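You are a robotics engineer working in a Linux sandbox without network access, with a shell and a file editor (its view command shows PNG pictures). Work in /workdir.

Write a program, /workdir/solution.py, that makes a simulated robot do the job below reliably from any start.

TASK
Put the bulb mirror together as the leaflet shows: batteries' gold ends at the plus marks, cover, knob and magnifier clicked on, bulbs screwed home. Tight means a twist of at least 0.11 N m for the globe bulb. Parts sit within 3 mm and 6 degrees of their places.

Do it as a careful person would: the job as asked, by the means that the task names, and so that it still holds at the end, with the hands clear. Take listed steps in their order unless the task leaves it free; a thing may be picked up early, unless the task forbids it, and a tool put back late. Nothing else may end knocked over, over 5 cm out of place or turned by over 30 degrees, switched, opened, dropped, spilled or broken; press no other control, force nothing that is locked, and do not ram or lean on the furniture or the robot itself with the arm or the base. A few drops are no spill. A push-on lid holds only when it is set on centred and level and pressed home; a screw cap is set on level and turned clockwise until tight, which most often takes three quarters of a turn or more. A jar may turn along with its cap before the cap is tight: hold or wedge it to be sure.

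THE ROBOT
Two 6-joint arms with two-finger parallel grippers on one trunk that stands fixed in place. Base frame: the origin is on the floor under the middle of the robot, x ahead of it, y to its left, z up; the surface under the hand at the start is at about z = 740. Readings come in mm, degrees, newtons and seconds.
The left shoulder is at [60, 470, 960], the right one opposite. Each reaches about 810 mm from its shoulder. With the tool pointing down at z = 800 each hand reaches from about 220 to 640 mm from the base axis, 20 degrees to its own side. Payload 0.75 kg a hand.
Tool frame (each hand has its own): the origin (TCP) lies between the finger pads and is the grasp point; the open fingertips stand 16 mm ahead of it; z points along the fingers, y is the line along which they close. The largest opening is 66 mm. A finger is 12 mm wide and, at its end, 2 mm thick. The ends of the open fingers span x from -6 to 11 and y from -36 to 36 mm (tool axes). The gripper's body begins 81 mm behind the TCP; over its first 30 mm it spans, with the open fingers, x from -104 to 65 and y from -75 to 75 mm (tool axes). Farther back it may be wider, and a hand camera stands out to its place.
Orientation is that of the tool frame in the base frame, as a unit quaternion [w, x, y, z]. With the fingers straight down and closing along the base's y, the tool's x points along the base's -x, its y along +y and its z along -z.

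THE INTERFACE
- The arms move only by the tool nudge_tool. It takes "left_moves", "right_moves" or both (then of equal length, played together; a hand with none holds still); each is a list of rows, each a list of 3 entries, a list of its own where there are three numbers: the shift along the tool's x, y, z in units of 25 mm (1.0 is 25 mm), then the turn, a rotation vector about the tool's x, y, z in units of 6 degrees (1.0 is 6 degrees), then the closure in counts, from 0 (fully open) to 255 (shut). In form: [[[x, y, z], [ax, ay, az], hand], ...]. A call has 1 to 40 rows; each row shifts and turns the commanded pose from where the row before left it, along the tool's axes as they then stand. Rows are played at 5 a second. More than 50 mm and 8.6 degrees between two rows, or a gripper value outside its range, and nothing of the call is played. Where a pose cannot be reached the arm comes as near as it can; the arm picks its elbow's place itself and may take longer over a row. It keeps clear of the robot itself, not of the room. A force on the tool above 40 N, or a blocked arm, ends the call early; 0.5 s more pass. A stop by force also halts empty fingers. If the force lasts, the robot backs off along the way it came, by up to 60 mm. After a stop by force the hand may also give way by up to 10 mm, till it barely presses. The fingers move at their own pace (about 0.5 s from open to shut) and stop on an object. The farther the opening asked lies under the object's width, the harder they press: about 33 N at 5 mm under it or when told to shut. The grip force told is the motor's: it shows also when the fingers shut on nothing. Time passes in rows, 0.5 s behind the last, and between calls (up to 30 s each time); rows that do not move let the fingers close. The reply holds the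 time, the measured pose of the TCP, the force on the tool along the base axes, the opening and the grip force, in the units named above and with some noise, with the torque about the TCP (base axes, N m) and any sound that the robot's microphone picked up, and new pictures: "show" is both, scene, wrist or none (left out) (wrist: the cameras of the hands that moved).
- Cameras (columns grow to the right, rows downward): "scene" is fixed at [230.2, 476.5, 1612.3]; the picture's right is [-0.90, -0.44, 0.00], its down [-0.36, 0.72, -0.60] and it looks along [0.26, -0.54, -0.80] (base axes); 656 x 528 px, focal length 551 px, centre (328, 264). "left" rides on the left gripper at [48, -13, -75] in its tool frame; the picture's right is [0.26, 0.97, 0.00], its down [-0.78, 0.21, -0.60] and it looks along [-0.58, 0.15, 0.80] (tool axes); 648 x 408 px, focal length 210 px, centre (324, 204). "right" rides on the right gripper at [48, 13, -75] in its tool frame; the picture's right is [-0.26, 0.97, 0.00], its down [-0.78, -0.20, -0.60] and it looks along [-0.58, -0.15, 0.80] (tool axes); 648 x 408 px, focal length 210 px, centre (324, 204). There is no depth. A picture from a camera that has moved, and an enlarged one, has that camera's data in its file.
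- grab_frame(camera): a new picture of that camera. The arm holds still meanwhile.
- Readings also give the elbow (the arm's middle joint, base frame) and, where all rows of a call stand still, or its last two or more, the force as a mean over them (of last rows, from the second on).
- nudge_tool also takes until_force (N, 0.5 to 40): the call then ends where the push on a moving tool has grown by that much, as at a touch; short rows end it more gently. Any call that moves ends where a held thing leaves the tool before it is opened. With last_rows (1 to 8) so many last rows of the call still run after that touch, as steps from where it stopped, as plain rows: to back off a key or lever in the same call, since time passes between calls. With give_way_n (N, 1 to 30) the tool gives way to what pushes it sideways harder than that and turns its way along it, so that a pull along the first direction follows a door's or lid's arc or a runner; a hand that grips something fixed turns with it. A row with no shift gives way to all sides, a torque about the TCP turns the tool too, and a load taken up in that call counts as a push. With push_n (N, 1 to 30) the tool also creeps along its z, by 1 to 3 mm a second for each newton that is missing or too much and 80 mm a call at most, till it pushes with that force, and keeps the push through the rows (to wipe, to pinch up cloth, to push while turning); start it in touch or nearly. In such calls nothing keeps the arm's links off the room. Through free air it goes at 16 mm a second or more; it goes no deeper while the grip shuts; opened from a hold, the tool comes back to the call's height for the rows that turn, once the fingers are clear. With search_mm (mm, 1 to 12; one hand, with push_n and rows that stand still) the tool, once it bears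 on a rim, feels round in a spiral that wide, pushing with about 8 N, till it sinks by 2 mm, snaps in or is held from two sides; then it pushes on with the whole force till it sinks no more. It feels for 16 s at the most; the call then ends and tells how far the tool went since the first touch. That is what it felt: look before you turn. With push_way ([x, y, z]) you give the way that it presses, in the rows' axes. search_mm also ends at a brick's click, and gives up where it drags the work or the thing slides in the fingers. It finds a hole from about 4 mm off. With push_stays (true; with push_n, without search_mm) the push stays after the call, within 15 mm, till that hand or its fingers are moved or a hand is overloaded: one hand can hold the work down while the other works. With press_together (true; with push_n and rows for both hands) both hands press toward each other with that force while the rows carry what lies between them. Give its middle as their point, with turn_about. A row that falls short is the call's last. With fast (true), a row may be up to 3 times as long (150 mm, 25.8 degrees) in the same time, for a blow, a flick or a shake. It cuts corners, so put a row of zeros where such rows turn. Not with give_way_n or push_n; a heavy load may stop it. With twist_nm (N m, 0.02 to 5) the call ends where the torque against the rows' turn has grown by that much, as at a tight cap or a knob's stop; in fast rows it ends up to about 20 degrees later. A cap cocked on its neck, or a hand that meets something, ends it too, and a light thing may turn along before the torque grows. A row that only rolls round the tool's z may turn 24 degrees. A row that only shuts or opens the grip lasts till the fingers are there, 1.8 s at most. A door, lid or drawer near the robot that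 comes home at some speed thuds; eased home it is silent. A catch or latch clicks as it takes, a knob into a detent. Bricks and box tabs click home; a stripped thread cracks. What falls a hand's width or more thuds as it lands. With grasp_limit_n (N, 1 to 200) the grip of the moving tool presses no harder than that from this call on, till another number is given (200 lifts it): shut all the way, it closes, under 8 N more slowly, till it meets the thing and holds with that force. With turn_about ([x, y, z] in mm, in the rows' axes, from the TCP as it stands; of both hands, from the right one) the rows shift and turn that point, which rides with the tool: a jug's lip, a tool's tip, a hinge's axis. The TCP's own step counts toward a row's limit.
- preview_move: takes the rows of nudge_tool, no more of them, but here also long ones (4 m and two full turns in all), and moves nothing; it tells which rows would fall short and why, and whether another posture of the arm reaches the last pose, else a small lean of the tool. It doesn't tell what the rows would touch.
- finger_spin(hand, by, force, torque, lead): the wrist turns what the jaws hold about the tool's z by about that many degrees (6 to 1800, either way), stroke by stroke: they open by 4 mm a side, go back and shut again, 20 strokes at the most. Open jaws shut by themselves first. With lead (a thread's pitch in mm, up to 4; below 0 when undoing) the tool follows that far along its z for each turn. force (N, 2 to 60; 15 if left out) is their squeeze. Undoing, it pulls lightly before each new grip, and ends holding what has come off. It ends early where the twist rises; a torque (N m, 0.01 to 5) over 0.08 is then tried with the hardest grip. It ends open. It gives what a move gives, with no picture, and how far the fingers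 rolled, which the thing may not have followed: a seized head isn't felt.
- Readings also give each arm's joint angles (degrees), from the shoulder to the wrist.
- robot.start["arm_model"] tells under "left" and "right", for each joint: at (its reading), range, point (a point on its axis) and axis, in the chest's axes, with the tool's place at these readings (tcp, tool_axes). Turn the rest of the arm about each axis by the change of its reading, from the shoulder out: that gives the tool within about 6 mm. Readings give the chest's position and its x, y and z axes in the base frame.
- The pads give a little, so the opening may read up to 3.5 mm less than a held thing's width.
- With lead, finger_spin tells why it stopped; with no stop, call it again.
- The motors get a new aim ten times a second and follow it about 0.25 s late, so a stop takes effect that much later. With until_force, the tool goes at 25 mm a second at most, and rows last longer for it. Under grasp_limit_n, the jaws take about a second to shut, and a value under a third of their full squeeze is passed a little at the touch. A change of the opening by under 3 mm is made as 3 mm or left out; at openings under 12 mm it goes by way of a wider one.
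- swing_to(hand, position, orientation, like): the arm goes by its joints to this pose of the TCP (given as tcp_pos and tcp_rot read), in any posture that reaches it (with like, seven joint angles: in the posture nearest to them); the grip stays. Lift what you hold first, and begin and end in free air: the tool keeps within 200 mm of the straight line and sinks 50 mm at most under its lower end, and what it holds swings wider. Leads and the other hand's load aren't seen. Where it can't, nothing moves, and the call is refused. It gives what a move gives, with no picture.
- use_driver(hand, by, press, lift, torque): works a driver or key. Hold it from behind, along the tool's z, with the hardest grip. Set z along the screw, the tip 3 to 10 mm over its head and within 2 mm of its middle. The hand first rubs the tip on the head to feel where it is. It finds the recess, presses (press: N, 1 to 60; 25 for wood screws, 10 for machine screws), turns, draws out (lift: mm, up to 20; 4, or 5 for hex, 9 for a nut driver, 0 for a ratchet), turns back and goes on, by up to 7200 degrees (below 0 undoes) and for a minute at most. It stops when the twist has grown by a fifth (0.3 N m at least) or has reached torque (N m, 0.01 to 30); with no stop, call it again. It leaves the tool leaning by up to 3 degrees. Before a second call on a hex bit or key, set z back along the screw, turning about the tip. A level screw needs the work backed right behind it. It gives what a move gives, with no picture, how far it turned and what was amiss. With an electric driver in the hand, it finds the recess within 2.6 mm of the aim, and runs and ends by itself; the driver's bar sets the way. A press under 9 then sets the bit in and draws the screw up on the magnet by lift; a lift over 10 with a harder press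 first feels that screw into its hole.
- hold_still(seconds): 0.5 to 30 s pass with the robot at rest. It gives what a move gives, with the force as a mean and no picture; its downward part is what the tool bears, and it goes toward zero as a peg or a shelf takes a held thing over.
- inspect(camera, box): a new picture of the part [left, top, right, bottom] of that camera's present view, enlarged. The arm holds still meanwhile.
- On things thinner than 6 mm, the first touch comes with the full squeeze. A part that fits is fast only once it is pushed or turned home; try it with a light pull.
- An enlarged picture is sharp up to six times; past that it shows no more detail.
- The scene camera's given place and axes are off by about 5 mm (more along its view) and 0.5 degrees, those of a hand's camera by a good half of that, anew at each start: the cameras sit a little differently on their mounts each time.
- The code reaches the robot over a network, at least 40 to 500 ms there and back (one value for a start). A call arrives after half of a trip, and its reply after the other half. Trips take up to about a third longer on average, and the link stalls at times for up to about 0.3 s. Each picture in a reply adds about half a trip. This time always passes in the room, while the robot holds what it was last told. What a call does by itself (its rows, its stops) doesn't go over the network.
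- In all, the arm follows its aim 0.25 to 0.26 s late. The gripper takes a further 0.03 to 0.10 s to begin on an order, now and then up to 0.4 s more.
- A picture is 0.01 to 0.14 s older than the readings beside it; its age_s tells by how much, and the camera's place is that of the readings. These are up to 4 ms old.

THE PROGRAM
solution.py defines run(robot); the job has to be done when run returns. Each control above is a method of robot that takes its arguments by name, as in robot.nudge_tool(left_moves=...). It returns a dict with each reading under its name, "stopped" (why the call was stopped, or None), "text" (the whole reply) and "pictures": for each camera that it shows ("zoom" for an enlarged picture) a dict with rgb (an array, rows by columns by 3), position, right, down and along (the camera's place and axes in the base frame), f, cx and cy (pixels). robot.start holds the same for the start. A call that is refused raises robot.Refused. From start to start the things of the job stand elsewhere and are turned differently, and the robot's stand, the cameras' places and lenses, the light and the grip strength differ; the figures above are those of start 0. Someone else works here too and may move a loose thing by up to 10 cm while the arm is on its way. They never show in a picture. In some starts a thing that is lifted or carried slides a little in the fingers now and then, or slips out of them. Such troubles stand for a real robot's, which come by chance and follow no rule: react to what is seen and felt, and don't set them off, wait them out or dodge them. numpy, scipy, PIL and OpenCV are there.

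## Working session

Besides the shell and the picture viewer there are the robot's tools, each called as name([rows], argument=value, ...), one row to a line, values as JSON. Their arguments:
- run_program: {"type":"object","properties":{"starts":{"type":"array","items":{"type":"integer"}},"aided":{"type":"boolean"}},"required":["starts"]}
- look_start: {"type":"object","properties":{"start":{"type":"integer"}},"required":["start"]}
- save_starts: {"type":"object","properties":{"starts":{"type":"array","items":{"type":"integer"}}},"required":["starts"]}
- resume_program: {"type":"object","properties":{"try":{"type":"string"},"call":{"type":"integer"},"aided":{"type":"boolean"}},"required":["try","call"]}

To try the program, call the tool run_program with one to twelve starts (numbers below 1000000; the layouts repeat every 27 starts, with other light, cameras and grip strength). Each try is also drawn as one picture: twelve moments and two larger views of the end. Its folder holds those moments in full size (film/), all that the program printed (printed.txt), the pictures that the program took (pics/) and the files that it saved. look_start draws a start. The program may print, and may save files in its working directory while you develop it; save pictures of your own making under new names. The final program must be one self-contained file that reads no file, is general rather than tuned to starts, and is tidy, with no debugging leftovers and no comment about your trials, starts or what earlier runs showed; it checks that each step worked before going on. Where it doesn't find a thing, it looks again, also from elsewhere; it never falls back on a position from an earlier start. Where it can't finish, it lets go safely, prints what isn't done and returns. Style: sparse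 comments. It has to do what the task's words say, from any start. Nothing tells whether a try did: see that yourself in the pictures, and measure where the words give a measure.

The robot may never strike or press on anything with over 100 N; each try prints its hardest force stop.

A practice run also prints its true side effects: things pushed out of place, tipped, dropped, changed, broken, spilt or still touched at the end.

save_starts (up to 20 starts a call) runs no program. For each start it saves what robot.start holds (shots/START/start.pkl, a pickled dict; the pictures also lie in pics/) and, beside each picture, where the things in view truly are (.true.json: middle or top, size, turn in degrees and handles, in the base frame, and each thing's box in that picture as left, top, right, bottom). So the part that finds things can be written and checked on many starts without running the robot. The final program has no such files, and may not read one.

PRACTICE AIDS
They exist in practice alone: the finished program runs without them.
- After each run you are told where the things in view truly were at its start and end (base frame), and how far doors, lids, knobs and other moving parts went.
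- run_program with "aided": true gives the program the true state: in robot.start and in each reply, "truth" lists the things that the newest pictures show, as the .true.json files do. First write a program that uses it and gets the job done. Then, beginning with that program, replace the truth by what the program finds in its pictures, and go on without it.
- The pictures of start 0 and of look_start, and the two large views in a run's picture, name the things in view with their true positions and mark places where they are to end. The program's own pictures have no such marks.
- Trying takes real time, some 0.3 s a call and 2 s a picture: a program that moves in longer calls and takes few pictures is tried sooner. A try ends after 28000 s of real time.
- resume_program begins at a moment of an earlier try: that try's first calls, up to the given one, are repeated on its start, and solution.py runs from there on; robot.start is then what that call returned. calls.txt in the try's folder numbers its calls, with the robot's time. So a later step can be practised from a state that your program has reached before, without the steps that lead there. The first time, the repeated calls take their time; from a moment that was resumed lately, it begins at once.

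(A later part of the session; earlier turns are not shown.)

View /tmp/m0.png

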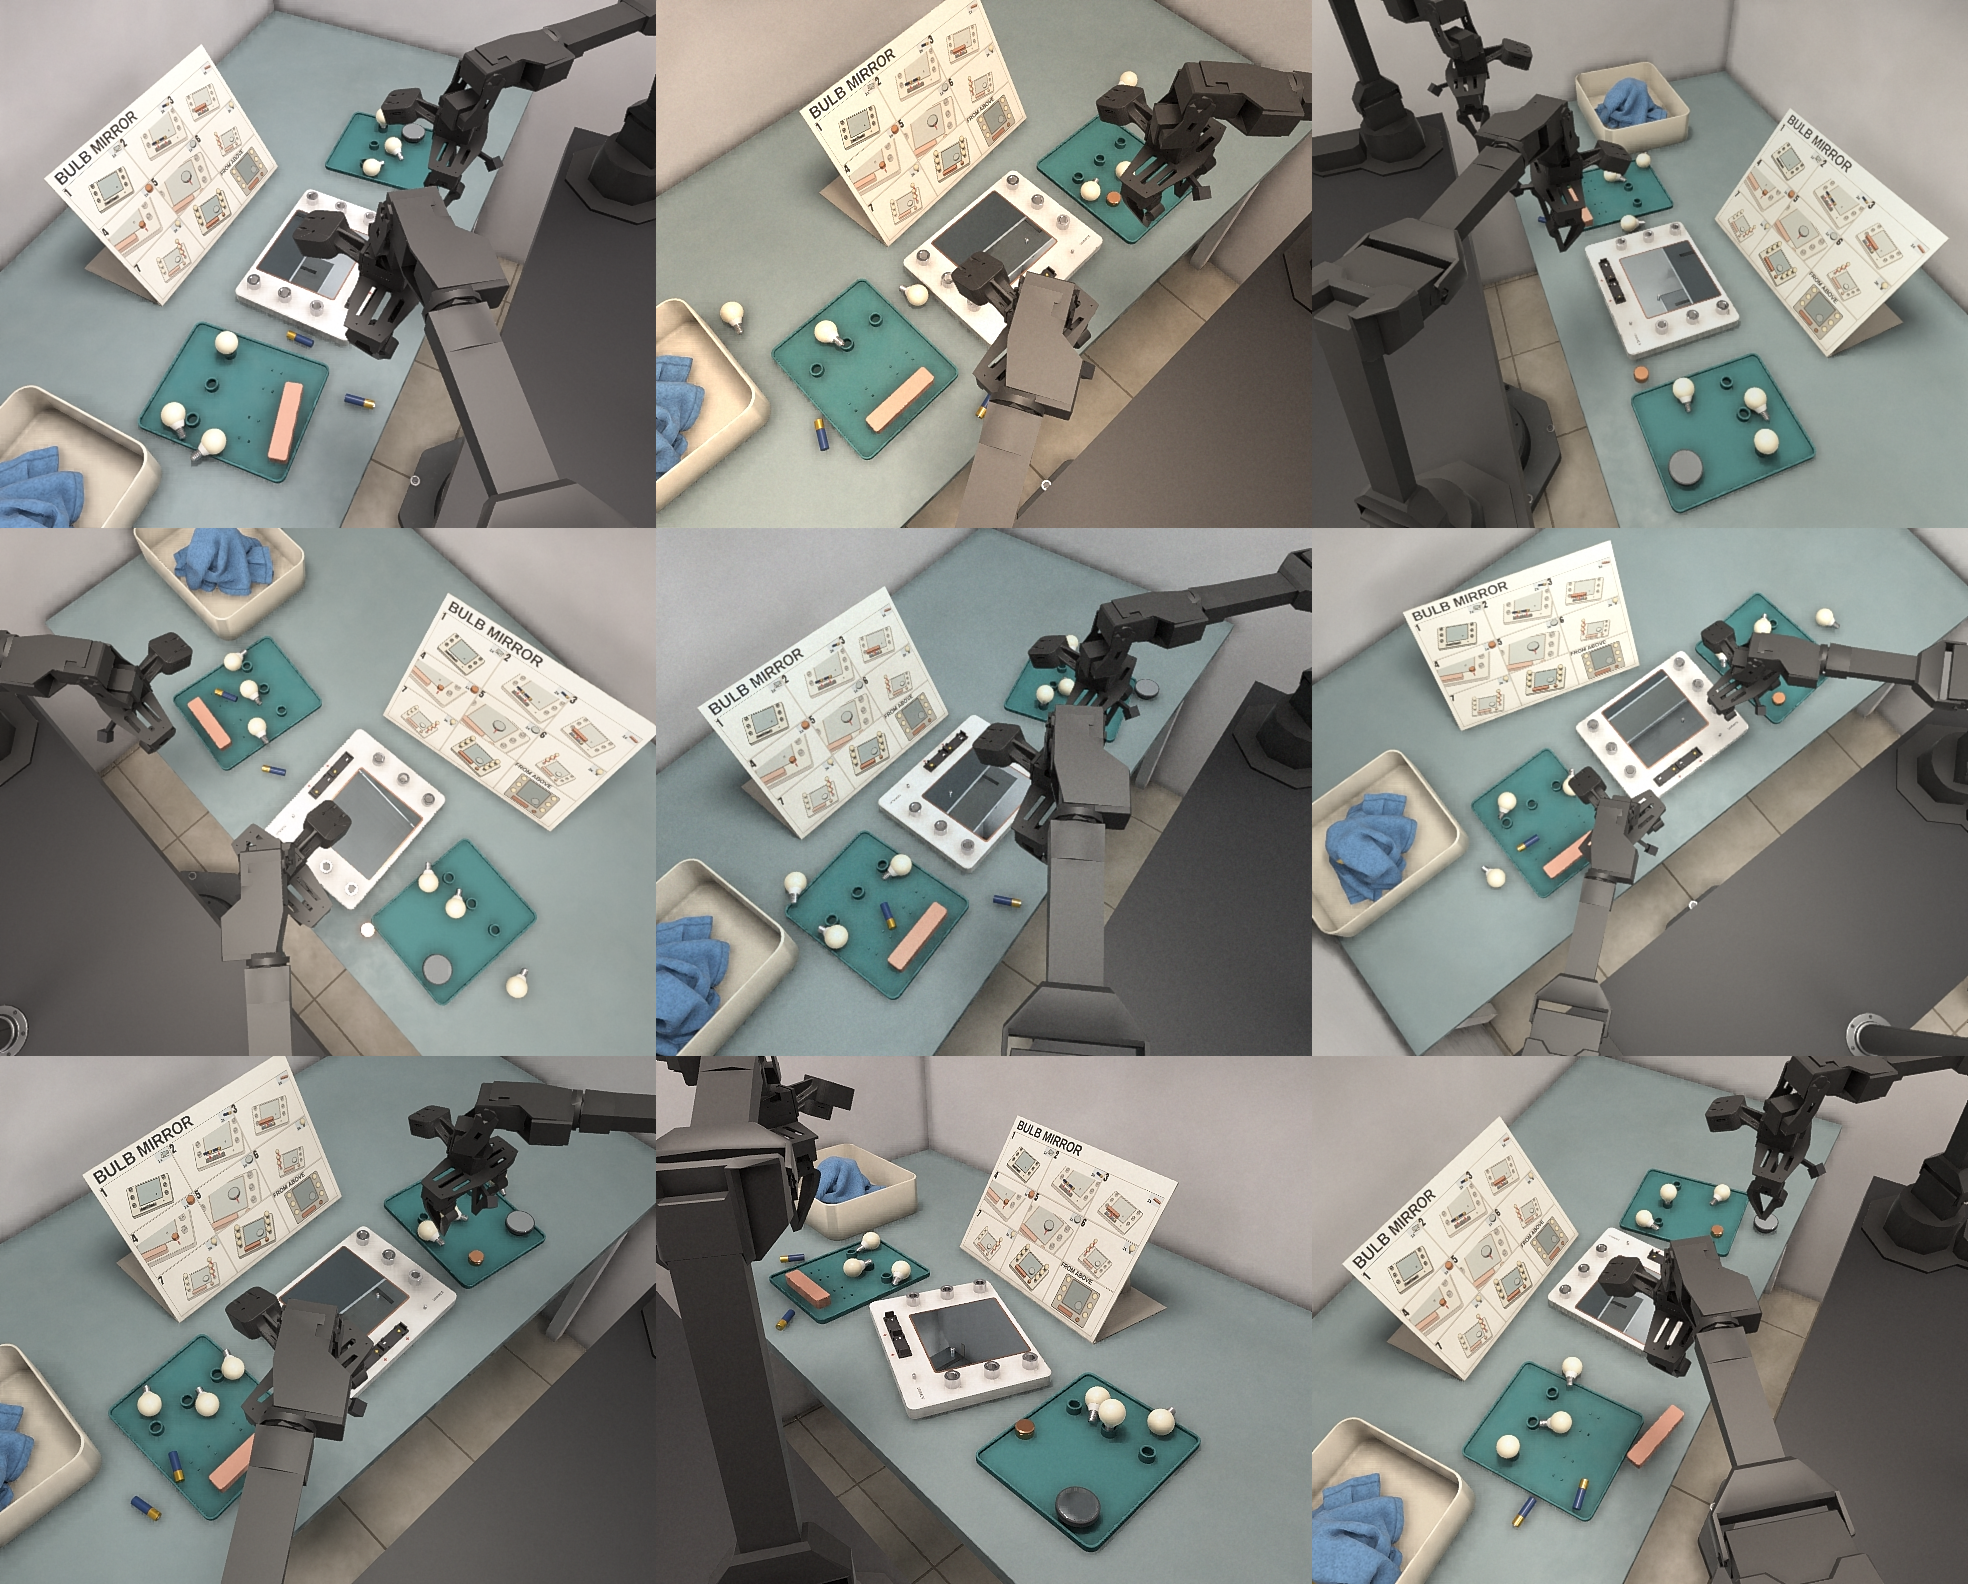

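View /tmp/m1.png

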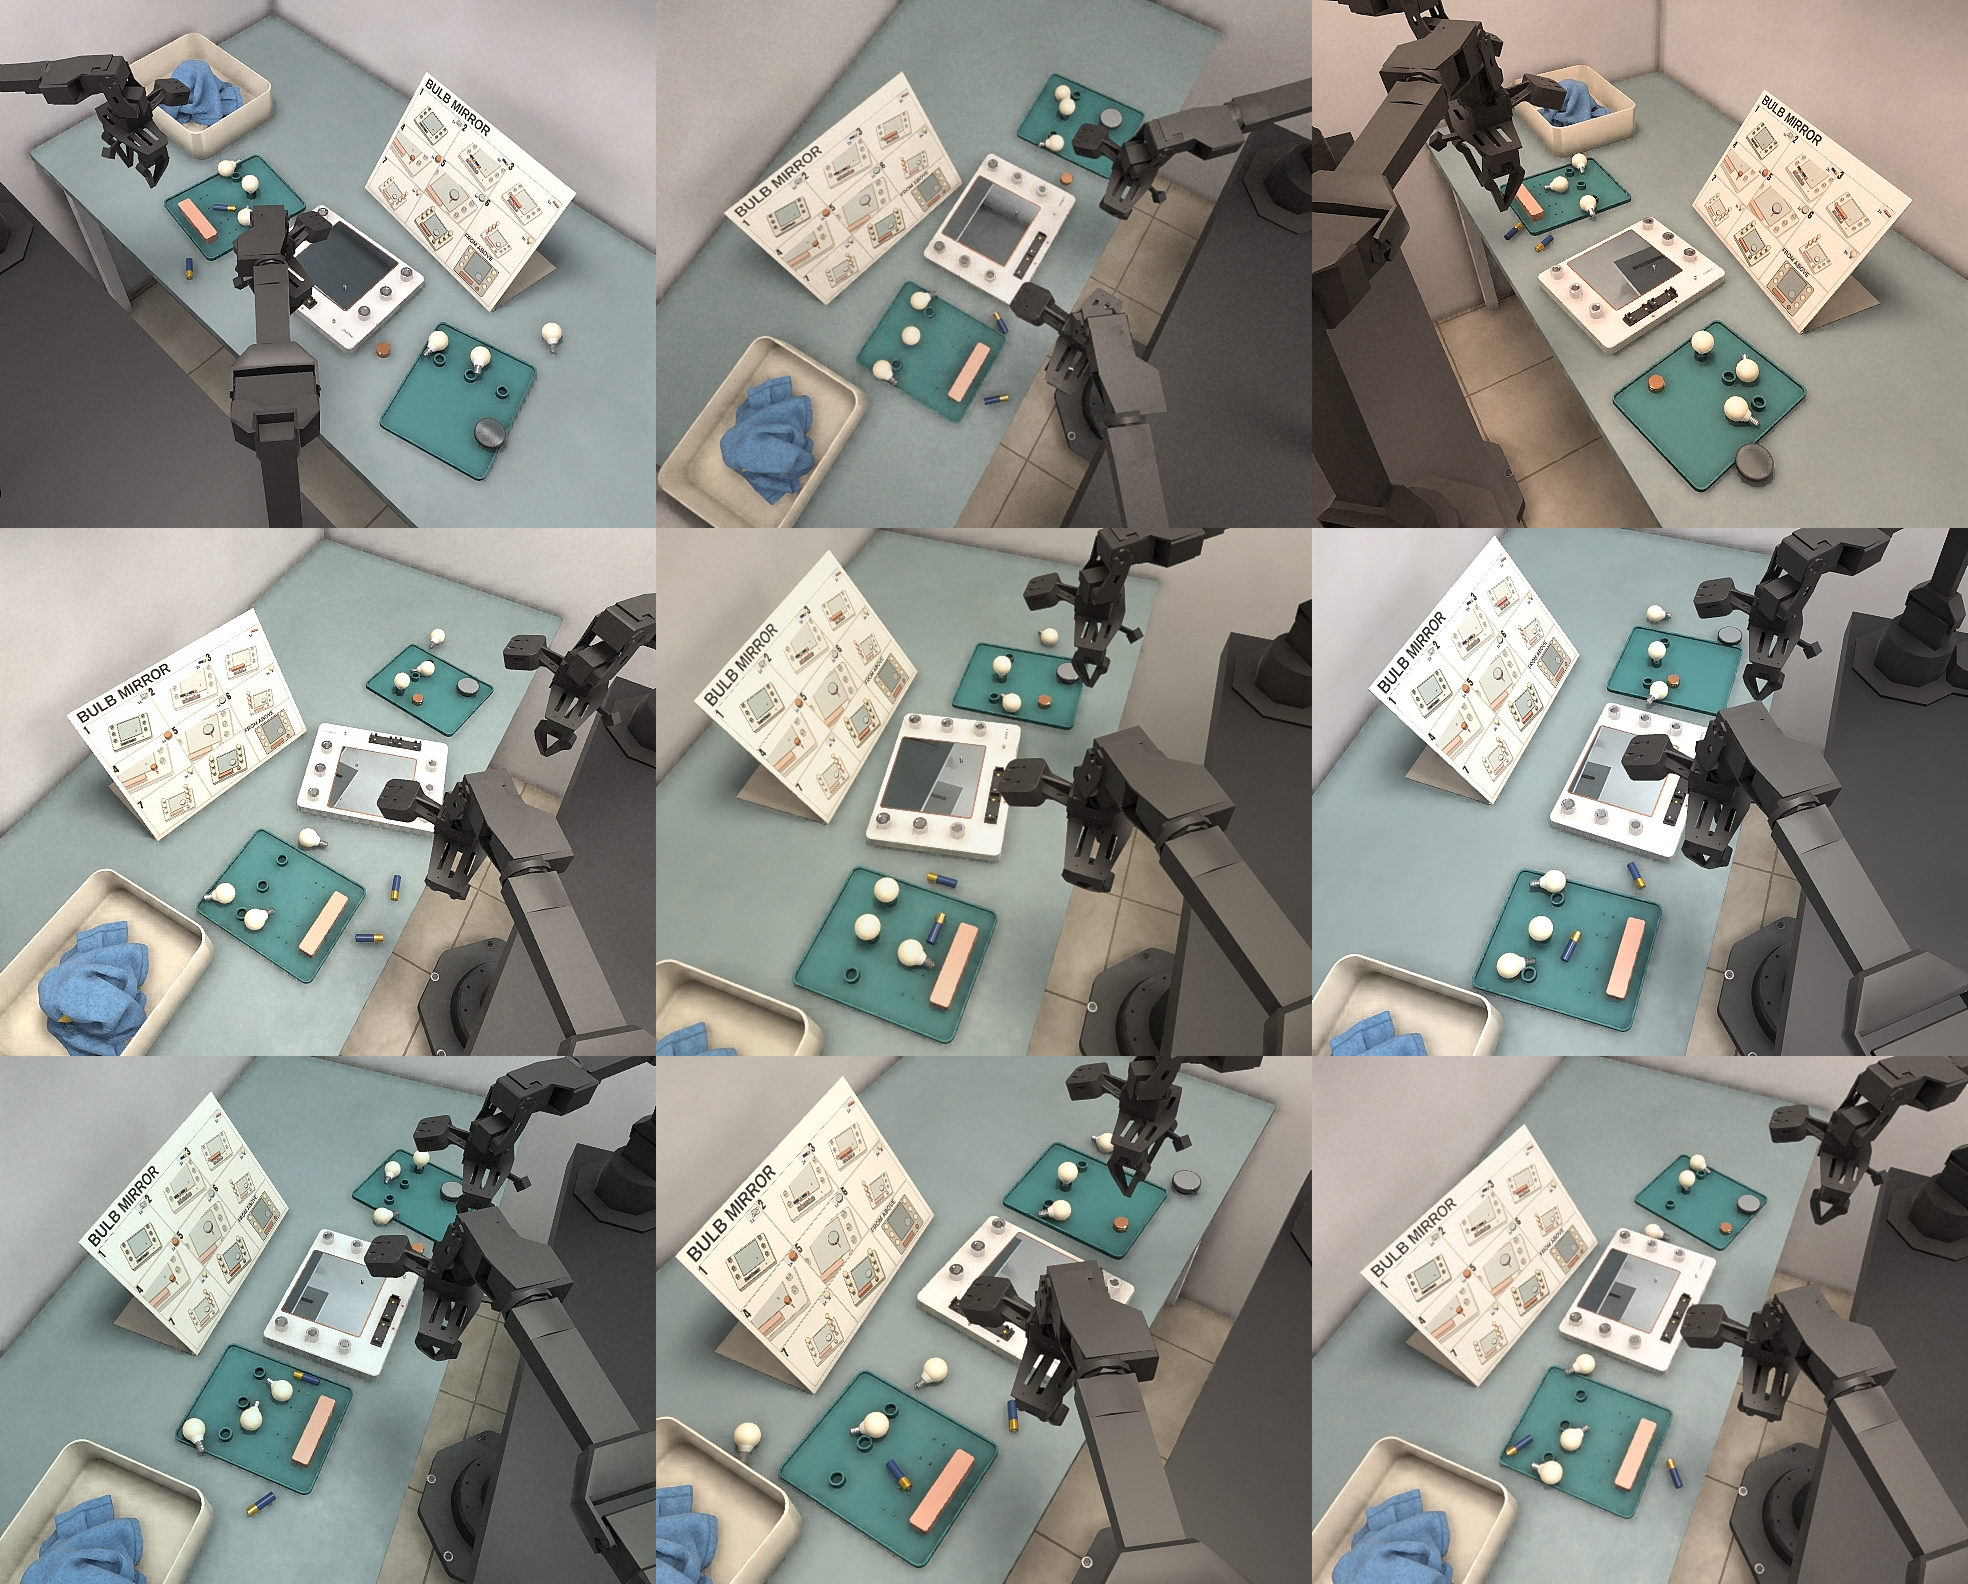

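View /tmp/m2.png

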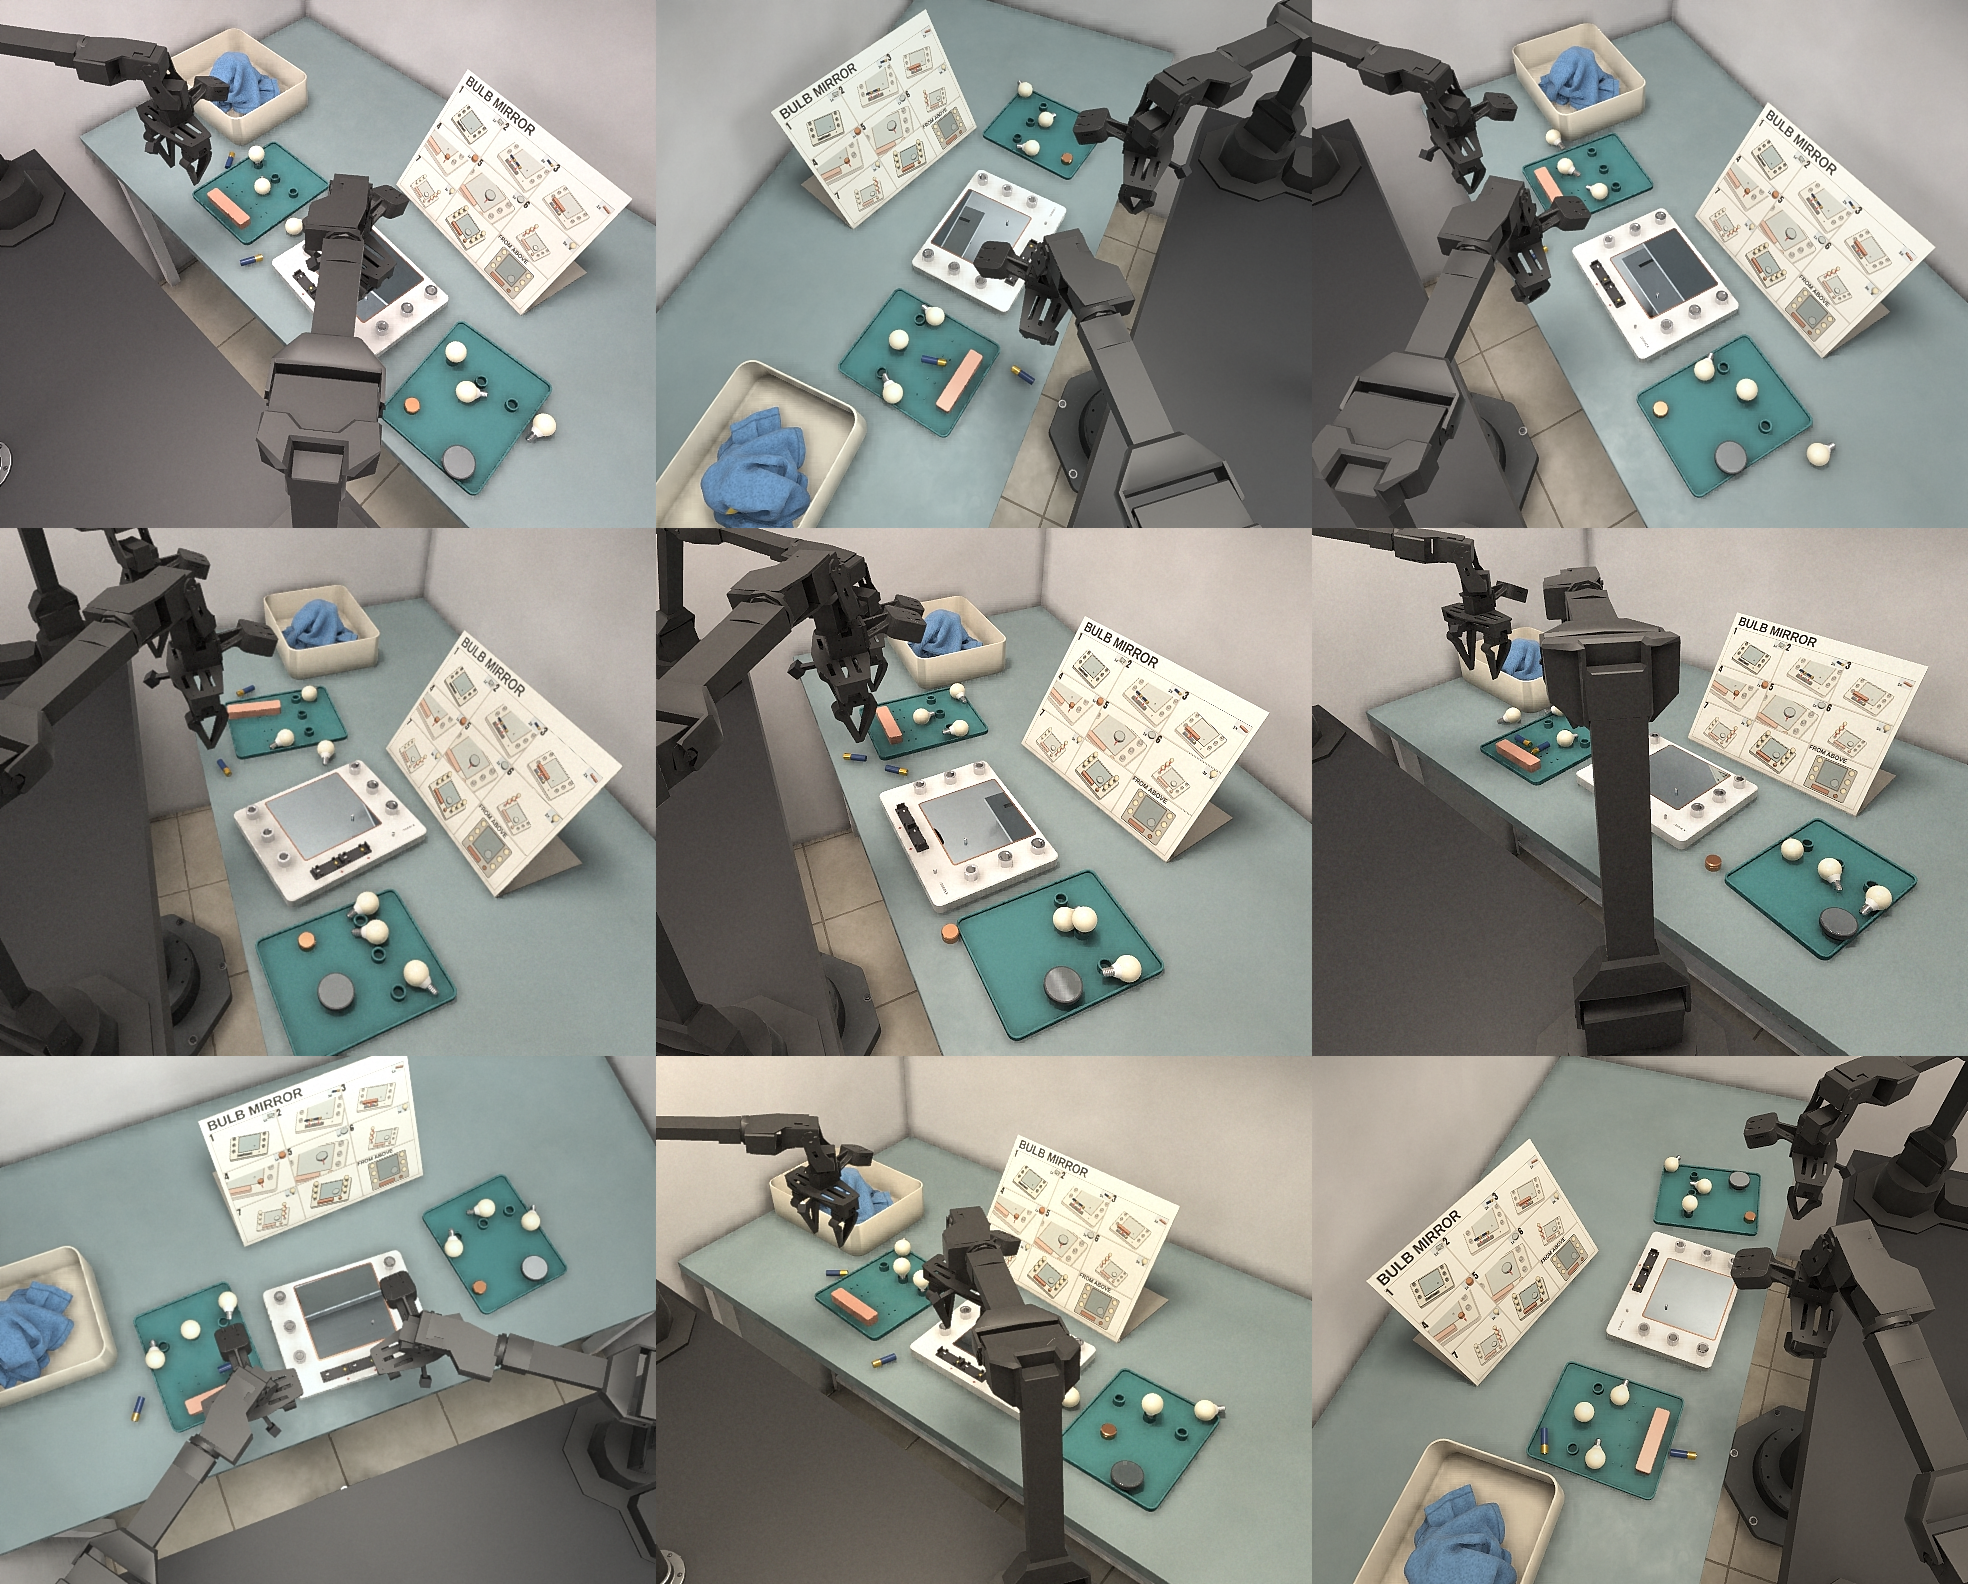

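```bash
cd /workdir; python3 -c "
import json,pickle
for i in range(27):
    T=json.load(open(f'shots/{i}/pics/000_scene.true.json'))['things']
    d=pickle.load(open(f'shots/{i}/start.pkl','rb'))
    print(i,'cam',d['pictures']['scene']['position'],d['pictures']['scene']['f'],d['pictures']['left']['f'], d['chest position'])
    print('   ',' | '.join(f\"{t['name'].split()[-1][:4]} {t['centre'][0]:.0f},{t['centre'][1]:.0f},{t['centre'][2]:.0f} y{t['yaw']:.0f} t{t['tilt']}\" for t in T))
"
```

```text
0 cam [ 230.2  476.5 1612.3] 551.3 210.2 [-0.0, -0.2, 959.9]
    mirr 525,-100,762 y-90 t0 | batt 347,133,747 y-170 t0 | batt 491,73,747 y1 t0 | cove 437,219,756 y106 t0 | knob 386,-294,748 y-58 t0 | magn 506,-521,755 y7 t0 | bulb 526,309,762 y63 t81 | bulb 595,297,760 y105 t73 | bulb 587,152,775 y-85 t0 | bulb 543,-378,760 y-85 t72 | bulb 521,-449,760 y-173 t73 | bulb 580,-515,775 y-85 t0 | tray 536,213,749 y-85 t0
1 cam [ 139.   312.3 1753.4] 618.0 210.2 [-0.0, 0.1, 960.0]
    mirr 523,-117,762 y-88 t0 | batt 341,103,747 y105 t0 | batt 488,329,747 y-24 t11 | cove 441,201,756 y-88 t0 | knob 463,-359,753 y-36 t0 | magn 436,-557,750 y-30 t0 | bulb 754,319,755 y-142 t72 | bulb 608,217,765 y13 t93 | bulb 577,60,755 y-92 t73 | bulb 508,-345,760 y-154 t73 | bulb 477,-421,760 y-144 t73 | bulb 647,-609,755 y68 t72 | tray 536,204,749 y-88 t0 | tray 501,-413,749 y-90 t0
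2 cam [ 256.7 -701.2 1569.3] 493.2 210.2 [-0.1, 0.0, 960.0]
    mirr 525,-100,762 y-90 t0 | batt 454,293,752 y-149 t11 | batt 354,176,747 y-40 t0 | cove 434,189,756 y-86 t0 | knob 417,-286,748 y78 t0 | magn 422,-472,755 y9 t0 | bulb 651,305,761 y41 t80 | bulb 556,265,760 y-75 t73 | bulb 540,90,755 y-74 t73 | bulb 473,-357,760 y-98 t72 | bulb 586,-420,760 y-82 t72 | bulb 555,-488,775 y-90 t0 | tray 510,-423,749 y-90 t0 | tray 531,223,749 y-90 t0
3 cam [ 302.1 -253.5 1840.9] 542.9 210.2 [0.1, 0.1, 960.0]
    mirr 510,-118,762 y-174 t0 | batt 452,70,747 y125 t0 | batt 486,267,752 y115 t6 | cove 417,236,756 y-95 t0 | knob 375,-297,748 y50 t0 | magn 422,-438,755 y170 t0 | bulb 556,314,761 y-56 t80 | bulb 529,228,760 y-135 t73 | bulb 484,150,762 y-102 t81 | bulb 532,-304,761 y-13 t80 | bulb 538,-376,760 y102 t73 | bulb 521,-558,755 y-31 t73 | tray 512,227,749 y-95 t0 | tray 514,-396,749 y-93 t0
4 cam [ 157.   430.1 1655.8] 543.7 210.2 [-0.1, -0.0, 960.1]
    mirr 538,-70,762 y87 t0 | batt 342,87,747 y-156 t0 | batt 493,233,752 y151 t11 | cove 427,231,756 y-90 t0 | knob 486,-352,753 y-78 t0 | magn 373,-529,750 y53 t0 | bulb 547,314,760 y-35 t73 | bulb 660,292,759 y37 t92 | bulb 539,158,760 y112 t73 | bulb 541,-349,775 y-78 t0 | bulb 529,-427,760 y-12 t73 | bulb 587,-550,755 y-119 t73 | tray 522,231,749 y-90 t0 | tray 511,-423,749 y-78 t0
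5 cam [ 116.9  269.  2201.7] 708.6 210.2 [-0.1, 0.1, 960.0]
    mirr 519,-107,762 y-91 t0 | batt 498,271,752 y85 t11 | batt 418,84,747 y-47 t0 | cove 420,215,756 y-90 t0 | knob 412,-351,753 y-34 t0 | magn 411,-483,755 y90 t0 | bulb 489,367,755 y56 t73 | bulb 589,262,760 y76 t73 | bulb 544,120,761 y-64 t80 | bulb 568,-322,761 y87 t80 | bulb 568,-442,760 y-94 t74 | bulb 485,-567,755 y-116 t73 | tray 515,215,749 y-90 t0 | tray 507,-401,749 y-85 t0
6 cam [  89.8  317.2 1703.3] 622.7 210.2 [0.1, -0.2, 959.7]
    mirr 514,-119,762 y-87 t0 | batt 469,354,747 y-164 t0 | batt 489,283,752 y160 t11 | cove 430,194,756 y-85 t0 | knob 443,-370,753 y-41 t0 | magn 440,-493,755 y75 t0 | bulb 611,252,760 y-63 t73 | bulb 549,184,760 y-84 t73 | bulb 572,112,762 y-7 t81 | bulb 535,-345,760 y-173 t72 | bulb 541,-415,760 y-144 t72 | bulb 538,-550,755 y-163 t73 | tray 525,-427,749 y-97 t0 | tray 525,202,749 y-85 t0 | leaf 816,-77,873 y-86 t0
7 cam [  12.1 -739.1 1388.3] 604.8 210.2 [0.2, 0.1, 960.2]
    mirr 525,-100,762 y-112 t0 | batt 461,357,747 y150 t0 | batt 343,162,747 y-145 t0 | cove 420,215,756 y-90 t0 | knob 468,-328,753 y30 t0 | magn 416,-470,755 y-30 t0 | bulb 602,282,760 y-180 t73 | bulb 533,209,765 y-172 t93 | bulb 579,134,760 y-107 t73 | bulb 576,-370,760 y-80 t73 | bulb 558,-410,775 y-88 t0 | bulb 628,-456,761 y65 t80 | tray 515,215,749 y-90 t0
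8 cam [ 207.3  470.7 1652.8] 541.6 210.2 [0.0, -0.0, 960.1]
    mirr 524,-127,762 y-5 t0 | batt 488,352,747 y86 t0 | batt 419,285,752 y-77 t11 | cove 353,137,751 y-104 t0 | knob 445,-362,753 y141 t0 | magn 355,-438,750 y170 t0 | bulb 560,280,775 y-90 t0 | bulb 522,200,760 y22 t72 | bulb 549,99,758 y-157 t90 | bulb 595,-314,760 y130 t73 | bulb 583,-394,775 y-84 t0 | bulb 482,-464,760 y116 t73 | tray 515,215,749 y-90 t0
9 cam [ -66.1 -668.9 1972.8] 723.6 210.2 [0.2, 0.0, 959.9]
    mirr 557,-49,762 y-88 t0 | batt 513,255,752 y-51 t34 | batt 353,180,747 y-127 t0 | cove 445,265,756 y-98 t0 | knob 501,-242,748 y133 t0 | magn 506,-497,755 y-45 t0 | bulb 599,336,766 y74 t90 | bulb 584,245,775 y-98 t0 | bulb 532,201,760 y86 t73 | bulb 574,-308,760 y105 t73 | bulb 605,-394,764 y24 t92 | bulb 752,-459,755 y131 t72 | tray 531,-409,749 y-76 t0 | tray 539,252,749 y-98 t0
10 cam [ 395.1  270.5 1779.3] 477.6 210.2 [-0.0, 0.1, 960.1]
    mirr 575,-100,762 y-90 t0 | batt 466,91,747 y-32 t0 | batt 394,234,747 y-139 t0 | cove 470,215,756 y-90 t0 | knob 503,-288,748 y38 t0 | magn 483,-483,755 y-89 t0 | bulb 617,306,761 y-164 t79 | bulb 610,215,775 y-90 t0 | bulb 635,131,761 y-61 t81 | bulb 578,-347,762 y-21 t83 | bulb 587,-441,775 y-89 t0 | bulb 609,-482,760 y79 t73 | tray 565,215,749 y-90 t0 | tray 542,-442,749 y-89 t0
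11 cam [ 165.8 -768.1 1508.4] 530.8 210.2 [0.1, 0.1, 959.9]
    mirr 552,-123,762 y8 t0 | batt 405,143,747 y31 t0 | batt 446,70,747 y-152 t0 | cove 470,215,756 y-90 t0 | knob 459,-356,753 y-15 t0 | magn 508,-547,750 y-173 t1 | bulb 645,287,760 y161 t73 | bulb 553,237,760 y105 t73 | bulb 582,118,762 y-167 t83 | bulb 559,-345,775 y-80 t0 | bulb 606,-411,760 y54 t72 | bulb 543,-476,760 y-62 t72 | tray 565,215,749 y-90 t0
12 cam [ 309.9  485.1 1662.4] 498.7 210.2 [0.1, -0.1, 960.0]
    mirr 549,-113,762 y18 t0 | batt 392,208,747 y-150 t0 | batt 393,97,747 y109 t0 | cove 475,230,756 y-92 t0 | knob 566,-372,753 y-19 t0 | magn 475,-471,755 y-46 t0 | bulb 673,284,761 y-60 t80 | bulb 583,280,760 y-73 t73 | bulb 583,92,756 y-88 t80 | bulb 617,-378,775 y-100 t0 | bulb 599,-469,760 y-49 t73 | bulb 618,-599,755 y165 t72 | tray 570,228,749 y-92 t0
13 cam [ 342.1  460.9 1581.6] 550.1 210.2 [0.0, 0.2, 960.1]
    mirr 618,-102,762 y-80 t0 | batt 556,90,747 y2 t0 | batt 531,172,752 y-91 t5 | cove 482,218,756 y-91 t0 | knob 505,-360,753 y-86 t0 | magn 478,-456,755 y177 t0 | bulb 540,226,760 y-113 t73 | bulb 622,217,775 y-91 t0 | bulb 621,152,775 y-91 t0 | bulb 575,-333,760 y-82 t73 | bulb 614,-403,775 y-86 t0 | bulb 558,-568,755 y-82 t73 | tray 569,-406,749 y-86 t0 | tray 577,217,749 y-91 t0
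14 cam [ 318.   478.8 1654.5] 568.5 210.2 [0.0, 0.1, 960.1]
    mirr 510,-110,762 y-92 t0 | batt 512,236,752 y-96 t11 | batt 449,87,747 y132 t0 | cove 421,229,756 y-88 t0 | knob 509,-369,753 y167 t0 | magn 422,-540,750 y-70 t1 | bulb 582,291,760 y-105 t73 | bulb 561,234,775 y-88 t0 | bulb 587,149,764 y52 t88 | bulb 533,-315,763 y64 t88 | bulb 560,-415,775 y-90 t0 | bulb 597,-566,755 y-110 t73 | tray 516,232,749 y-88 t0
15 cam [ 324.3  538.2 1632.2] 529.3 210.2 [-0.0, 0.1, 960.1]
    mirr 525,-50,762 y-90 t0 | batt 508,380,747 y58 t0 | batt 530,145,752 y1 t34 | cove 475,235,756 y-90 t0 | knob 432,-234,748 y-157 t0 | magn 408,-426,755 y-105 t0 | bulb 659,322,761 y-140 t82 | bulb 587,250,760 y-118 t73 | bulb 568,186,760 y-63 t73 | bulb 525,-296,758 y132 t89 | bulb 560,-428,760 y0 t73 | bulb 503,-477,775 y-105 t0 | tray 570,234,749 y-90 t0 | tray 476,-402,749 y-105 t0
16 cam [ 211.5  483.8 1664.9] 668.8 210.2 [-0.1, 0.2, 959.9]
    mirr 501,-134,762 y177 t0 | batt 407,72,747 y124 t0 | batt 498,243,752 y160 t11 | cove 430,230,756 y-90 t0 | knob 433,-372,753 y33 t0 | magn 371,-542,750 y-80 t0 | bulb 719,323,755 y-121 t72 | bulb 579,207,760 y-2 t73 | bulb 554,82,755 y112 t73 | bulb 551,-330,761 y-51 t80 | bulb 569,-411,775 y-92 t0 | bulb 562,-563,755 y-60 t73 | tray 525,230,749 y-90 t0 | tray 524,-409,749 y-92 t0
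17 cam [ 359.4  468.7 1647.8] 515.3 210.2 [0.2, -0.0, 959.8]
    mirr 592,-103,762 y-91 t0 | batt 669,279,752 y61 t34 | batt 396,219,747 y-49 t0 | cove 470,215,756 y-90 t0 | knob 482,-352,753 y77 t0 | magn 454,-441,755 y179 t0 | bulb 603,302,760 y-43 t73 | bulb 582,226,760 y-153 t73 | bulb 637,98,758 y-35 t89 | bulb 622,-277,755 y56 t73 | bulb 610,-439,775 y-106 t0 | bulb 601,-524,760 y120 t73 | tray 565,215,749 y-90 t0
18 cam [  39.7 -511.5 1684.2] 525.0 210.2 [-0.1, 0.1, 960.2]
    mirr 492,-129,762 y-96 t0 | batt 521,343,747 y38 t11 | batt 370,72,747 y-24 t0 | cove 420,215,756 y-90 t0 | knob 374,-380,753 y14 t0 | magn 355,-500,755 y178 t0 | bulb 560,280,775 y-90 t0 | bulb 522,216,760 y52 t72 | bulb 503,72,755 y-37 t73 | bulb 498,-374,775 y-87 t0 | bulb 470,-440,760 y-46 t72 | bulb 504,-563,755 y-144 t73 | tray 515,215,749 y-90 t0 | tray 457,-441,749 y-87 t0
19 cam [ 302.7  438.6 1710.1] 496.4 210.2 [-0.1, -0.1, 960.1]
    mirr 523,-97,762 y-95 t0 | batt 512,210,752 y-167 t56 | batt 342,163,747 y-11 t0 | cove 448,226,756 y-97 t0 | knob 445,-381,753 y-92 t0 | magn 426,-488,755 y-6 t0 | bulb 562,294,764 y144 t92 | bulb 587,209,775 y-97 t0 | bulb 561,124,760 y-62 t73 | bulb 546,-370,760 y-2 t72 | bulb 534,-483,760 y-108 t72 | bulb 633,-559,762 y-46 t80 | tray 542,214,749 y-97 t0
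20 cam [ 257.6 -605.7 1727. ] 545.0 210.2 [-0.0, -0.0, 960.0]
    mirr 597,-102,762 y-90 t0 | batt 409,190,747 y-162 t0 | batt 415,82,747 y13 t0 | cove 518,233,756 y-91 t0 | knob 464,-349,753 y-123 t0 | magn 523,-483,755 y17 t0 | bulb 599,372,755 y128 t72 | bulb 583,264,760 y-100 t73 | bulb 607,173,760 y154 t73 | bulb 583,-322,761 y-23 t80 | bulb 611,-404,775 y-90 t0 | bulb 670,-556,755 y-44 t73 | tray 613,230,749 y-91 t0 | tray 566,-405,749 y-90 t0
21 cam [ 308.  -761.1 1531.1] 519.4 210.2 [0.2, 0.1, 960.0]
    mirr 504,-144,762 y13 t0 | batt 441,351,747 y-159 t0 | batt 340,86,747 y-76 t0 | cove 445,257,756 y172 t0 | knob 395,-364,753 y173 t0 | magn 413,-459,755 y157 t0 | bulb 594,276,760 y90 t73 | bulb 477,121,760 y149 t73 | bulb 561,55,755 y-68 t73 | bulb 501,-336,760 y150 t73 | bulb 497,-383,760 y111 t73 | bulb 544,-481,760 y-102 t73 | tray 505,208,749 y-92 t0 | tray 452,-426,749 y-84 t0
22 cam [ 229.6 -775.6 1490.5] 530.1 210.2 [-0.0, 0.1, 960.0]
    mirr 477,-133,762 y-88 t0 | batt 413,85,747 y-43 t0 | batt 343,165,747 y146 t0 | cove 443,239,756 y89 t0 | knob 371,-330,748 y170 t0 | magn 485,-483,755 y8 t0 | bulb 639,282,760 y-51 t72 | bulb 530,231,760 y-17 t73 | bulb 574,148,762 y117 t83 | bulb 553,-386,760 y-65 t73 | bulb 560,-415,775 y-90 t0 | bulb 572,-499,764 y65 t93 | tray 524,236,749 y-91 t0
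23 cam [-142.  -665.7 1406. ] 541.6 210.2 [0.1, -0.1, 959.9]
    mirr 562,-91,762 y-93 t0 | batt 469,260,752 y-90 t5 | batt 475,207,752 y-177 t11 | cove 420,215,756 y-90 t0 | knob 448,-296,748 y138 t0 | magn 461,-519,755 y118 t0 | bulb 511,372,755 y111 t73 | bulb 610,308,761 y-158 t81 | bulb 542,185,760 y92 t73 | bulb 565,-380,760 y-10 t73 | bulb 549,-466,760 y-83 t73 | bulb 538,-541,760 y179 t72 | tray 515,215,749 y-90 t0
24 cam [  99.    83.8 2175.2] 725.3 210.2 [-0.1, 0.0, 960.0]
    mirr 485,-101,762 y-92 t0 | batt 467,353,747 y146 t0 | batt 486,154,752 y-87 t5 | cove 434,196,756 y-87 t0 | knob 463,-381,753 y81 t0 | magn 460,-503,755 y148 t0 | bulb 560,288,762 y64 t85 | bulb 574,203,775 y-87 t0 | bulb 602,118,764 y-86 t91 | bulb 571,-366,765 y-139 t101 | bulb 622,-453,760 y36 t73 | bulb 568,-547,761 y-95 t80 | tray 529,201,749 y-87 t0
25 cam [-320.  -677.3 1776.4] 725.3 210.2 [0.1, 0.1, 959.9]
    mirr 525,-50,762 y-90 t0 | batt 496,406,747 y-51 t11 | batt 360,122,747 y159 t0 | cove 432,281,756 y-94 t0 | knob 481,-325,753 y110 t0 | magn 414,-402,755 y-155 t0 | bulb 655,348,762 y-47 t82 | bulb 571,270,775 y-94 t0 | bulb 566,205,775 y-94 t0 | bulb 513,-222,755 y95 t73 | bulb 560,-365,775 y-90 t0 | bulb 637,-448,762 y-37 t81 | tray 526,274,749 y-94 t0 | tray 515,-365,749 y-90 t0
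26 cam [ 387.6  480.8 1680.2] 486.5 210.2 [-0.1, -0.1, 959.7]
    mirr 484,-101,762 y87 t0 | batt 381,236,747 y-170 t11 | batt 643,295,752 y114 t56 | cove 443,230,756 y-92 t0 | knob 379,-380,753 y62 t0 | magn 431,-489,755 y34 t0 | bulb 538,287,760 y-118 t73 | bulb 583,227,775 y-92 t0 | bulb 532,156,760 y-90 t73 | bulb 528,-348,775 y-81 t0 | bulb 523,-440,760 y-89 t73 | bulb 611,-498,761 y-169 t82 | tray 538,228,749 y-92 t0
```

```bash
cd /workdir; cat > solution.py <<'EOF'
import numpy as np
def run(robot):
    print(robot.start['truth'] if 'truth' in robot.start else None)
    for box in [[955-656,55,1185-656,240+50],[330,60,440,150],[400,80,530,170],[310,120,420,200],[380,140,500,230],[330,190,450,285],[300,170,400,240],[205,215,405,370],[205,230,290,310],[240,300,330,370],[320,320,560,500],[110,170,280,280]]:
        r=robot.inspect(camera='scene',box=box)
        p=r['pictures']['zoom']
        print({k:(v if k!='rgb' else v.shape) for k,v in p.items()}, r['time_s'])
    print(r['text'])
EOF
```

```text
(no output)
```

run_program(starts=[7], aided=true)

```text
start 7: the program crashed; ended at 0 s after 1 calls; force stops 0; side effects: none; picture: runs/003_start7/film.png
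truly, at the start (base frame, mm): bulb mirror middle [525.0, -100.0, 762.0], turned -112.0 degrees; battery middle [461.0, 357.0, 747.0], turned 150.0 degrees; battery middle [343.0, 162.0, 747.0], turned -145.0 degrees; battery cover middle [420.0, 215.0, 756.0], turned -90.0 degrees; dimmer knob middle [468.0, -328.0, 753.0], turned 30.0 degrees; round magnifier middle [416.0, -470.0, 755.0], turned -30.0 degrees; globe bulb middle [602.0, 282.0, 760.0], turned -180.0 degrees; globe bulb middle [533.0, 209.0, 765.0], turned -172.0 degrees; globe bulb middle [579.0, 134.0, 760.0], turned -107.0 degrees; globe bulb middle [576.0, -370.0, 760.0], turned -80.0 degrees; globe bulb middle [558.0, -410.0, 775.0], turned -88.0 degrees; globe bulb middle [628.0, -456.0, 761.0], turned 65.0 degrees; battery tray middle [515.0, 215.0, 749.0], turned -90.0 degrees
truly, at the end (base frame, mm): bulb mirror middle [525.0, -100.0, 762.0], turned -112.0 degrees; battery middle [461.0, 357.0, 747.0], turned 150.0 degrees; battery middle [343.0, 162.0, 747.0], turned -145.0 degrees; battery cover middle [420.0, 215.0, 756.0], turned -90.0 degrees; dimmer knob middle [468.0, -328.0, 753.0], turned 30.0 degrees; round magnifier middle [416.0, -470.0, 755.0], turned -30.0 degrees; globe bulb middle [602.0, 282.0, 760.0], turned -180.0 degrees; globe bulb middle [533.0, 209.0, 765.0], turned -172.0 degrees; globe bulb middle [579.0, 134.0, 760.0], turned -107.0 degrees; globe bulb middle [576.0, -370.0, 760.0], turned -80.0 degrees; globe bulb middle [558.0, -410.0, 775.0], turned -88.0 degrees; globe bulb middle [628.0, -456.0, 761.0], turned 65.0 degrees; battery tray middle [515.0, 215.0, 749.0], turned -90.0 degrees
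[{'name': 'bulb mirror', 'centre': [525.0, -100.0, 762.0], 'size': [300.0, 236.0, 44.0], 'yaw': -112.0, 'tilt': 0, 'foot_top_z': [740.0, 784.0]}, {'name': 'battery', 'centre': [461.0, 357.0, 747.0], 'size': [50.0, 14.0, 14.0], 'yaw': 150.0, 'tilt': 0, 'foot_top_z': [740.0, 754.0]}, {'name': 'battery', 'centre': [343.0, 162.0, 747.0], 'size': [50.0, 14.0, 14.0], 'yaw': -145.0, 'tilt': 0, 'foot_top_z': [740.0, 754.0]}, {'name': 'battery cover', 'centre': [420.0, 215.0, 756.0], 'size': [126.0, 29.0, 22.0], 'yaw': -90.0, 'tilt': 0, 'foot_top_z': [745.0, 766.0]}, {'name': 'dimmer knob', 'centre': [468.0, -328.0, 753.0], 'size': [28.0, 27.0, 16.0], 'yaw': 30.0, 'tilt': 0, 'foot_top_z': [745.0, 761.0]}, {'name': 'round magnifier', 'centre': [416.0, -470.0, 755.0], 'size': [56.0, 55.0, 20.0], 'yaw': -30.0, 'tilt': 0, 'foot_top_z': [745.0, 765.0]}, {'name': 'globe bulb', 'centre': [602.0, 282.0, 760.0], 'size': [38.0, 38.0, 61.0], 'yaw': -180.0, 'tilt': 73, 'foot_top_z': [733.0, 788.0]}, {'name': 'globe bulb', 'centre': [533.0, 209.0, 765.0], 'size': [38.0, 38.0, 61.0], 'yaw': -172.0, 'tilt': 93, 'foot_top_z': [744.0, 785.0]}, {'name': 'globe bulb', 'centre': [579.0, 134.0, 760.0], 'size': [38.0, 38.0, 61.0], 'yaw': -107.0, 'tilt': 73, 'foot_top_z': [729.0, 791.0]}, {'name': 'globe bulb', 'centre': [576.0, -370.0, 760.0], 'size': [38.0, 38.0, 61.0], 'yaw': -80.0, 'tilt': 73, 'foot_top_z': [725.0, 795.0]}, {'name': 'globe bulb', 'centre': [558.0, -410.0, 775.0], 'size': [38.0, 38.0, 61.0], 'yaw': -88.0, 'tilt': 0, 'foot_top_z': [745.0, 806.0]}, {'name': 'globe bulb', 'centre': [628.0, -456.0, 761.0], 'size': [38.0, 38.0, 61.0], 'yaw': 65.0, 'tilt': 80, 'foot_top_z': [733.0, 789.0]}, {'name': 'battery tray', 'centre': [515.0, 215.0, 749.0], 'size': [210.0, 260.0, 19.0], 'yaw': -90.0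, 'tilt': 0, 'foot_top_z': [740.0, 759.0]}]
Traceback (most recent call last):
  File "solution.py", line 7, in run
    print({k:(v if k!='rgb' else v.shape) for k,v in p.items()}, r['time_s'])
                                                                 ~^^^^^^^^^^
KeyError: 'time_s'
```

```bash
cd /workdir; sed -i "s/, r\['time_s'\])/, list(r.keys()))/" solution.py; sed -i "/truth/d" solution.py; ls -R runs; cat runs/003_start7/calls.txt
```

```text
runs:
003_start7

runs/003_start7:
calls.txt
film
film.png
pics
printed.txt
solution.py

runs/003_start7/film:
00_0s.png
01_0s.png
02_0s.png
03_0s.png
04_0s.png
05_0s.png
06_0s.png
07_0s.png
08_0s.png
09_0s.png
10_0s.png
11_0s.png

runs/003_start7/pics:
000_left.json
000_left.png
000_right.json
000_right.png
000_scene.json
000_scene.png
001_zoom.json
001_zoom.png
1 0.1 s inspect
```

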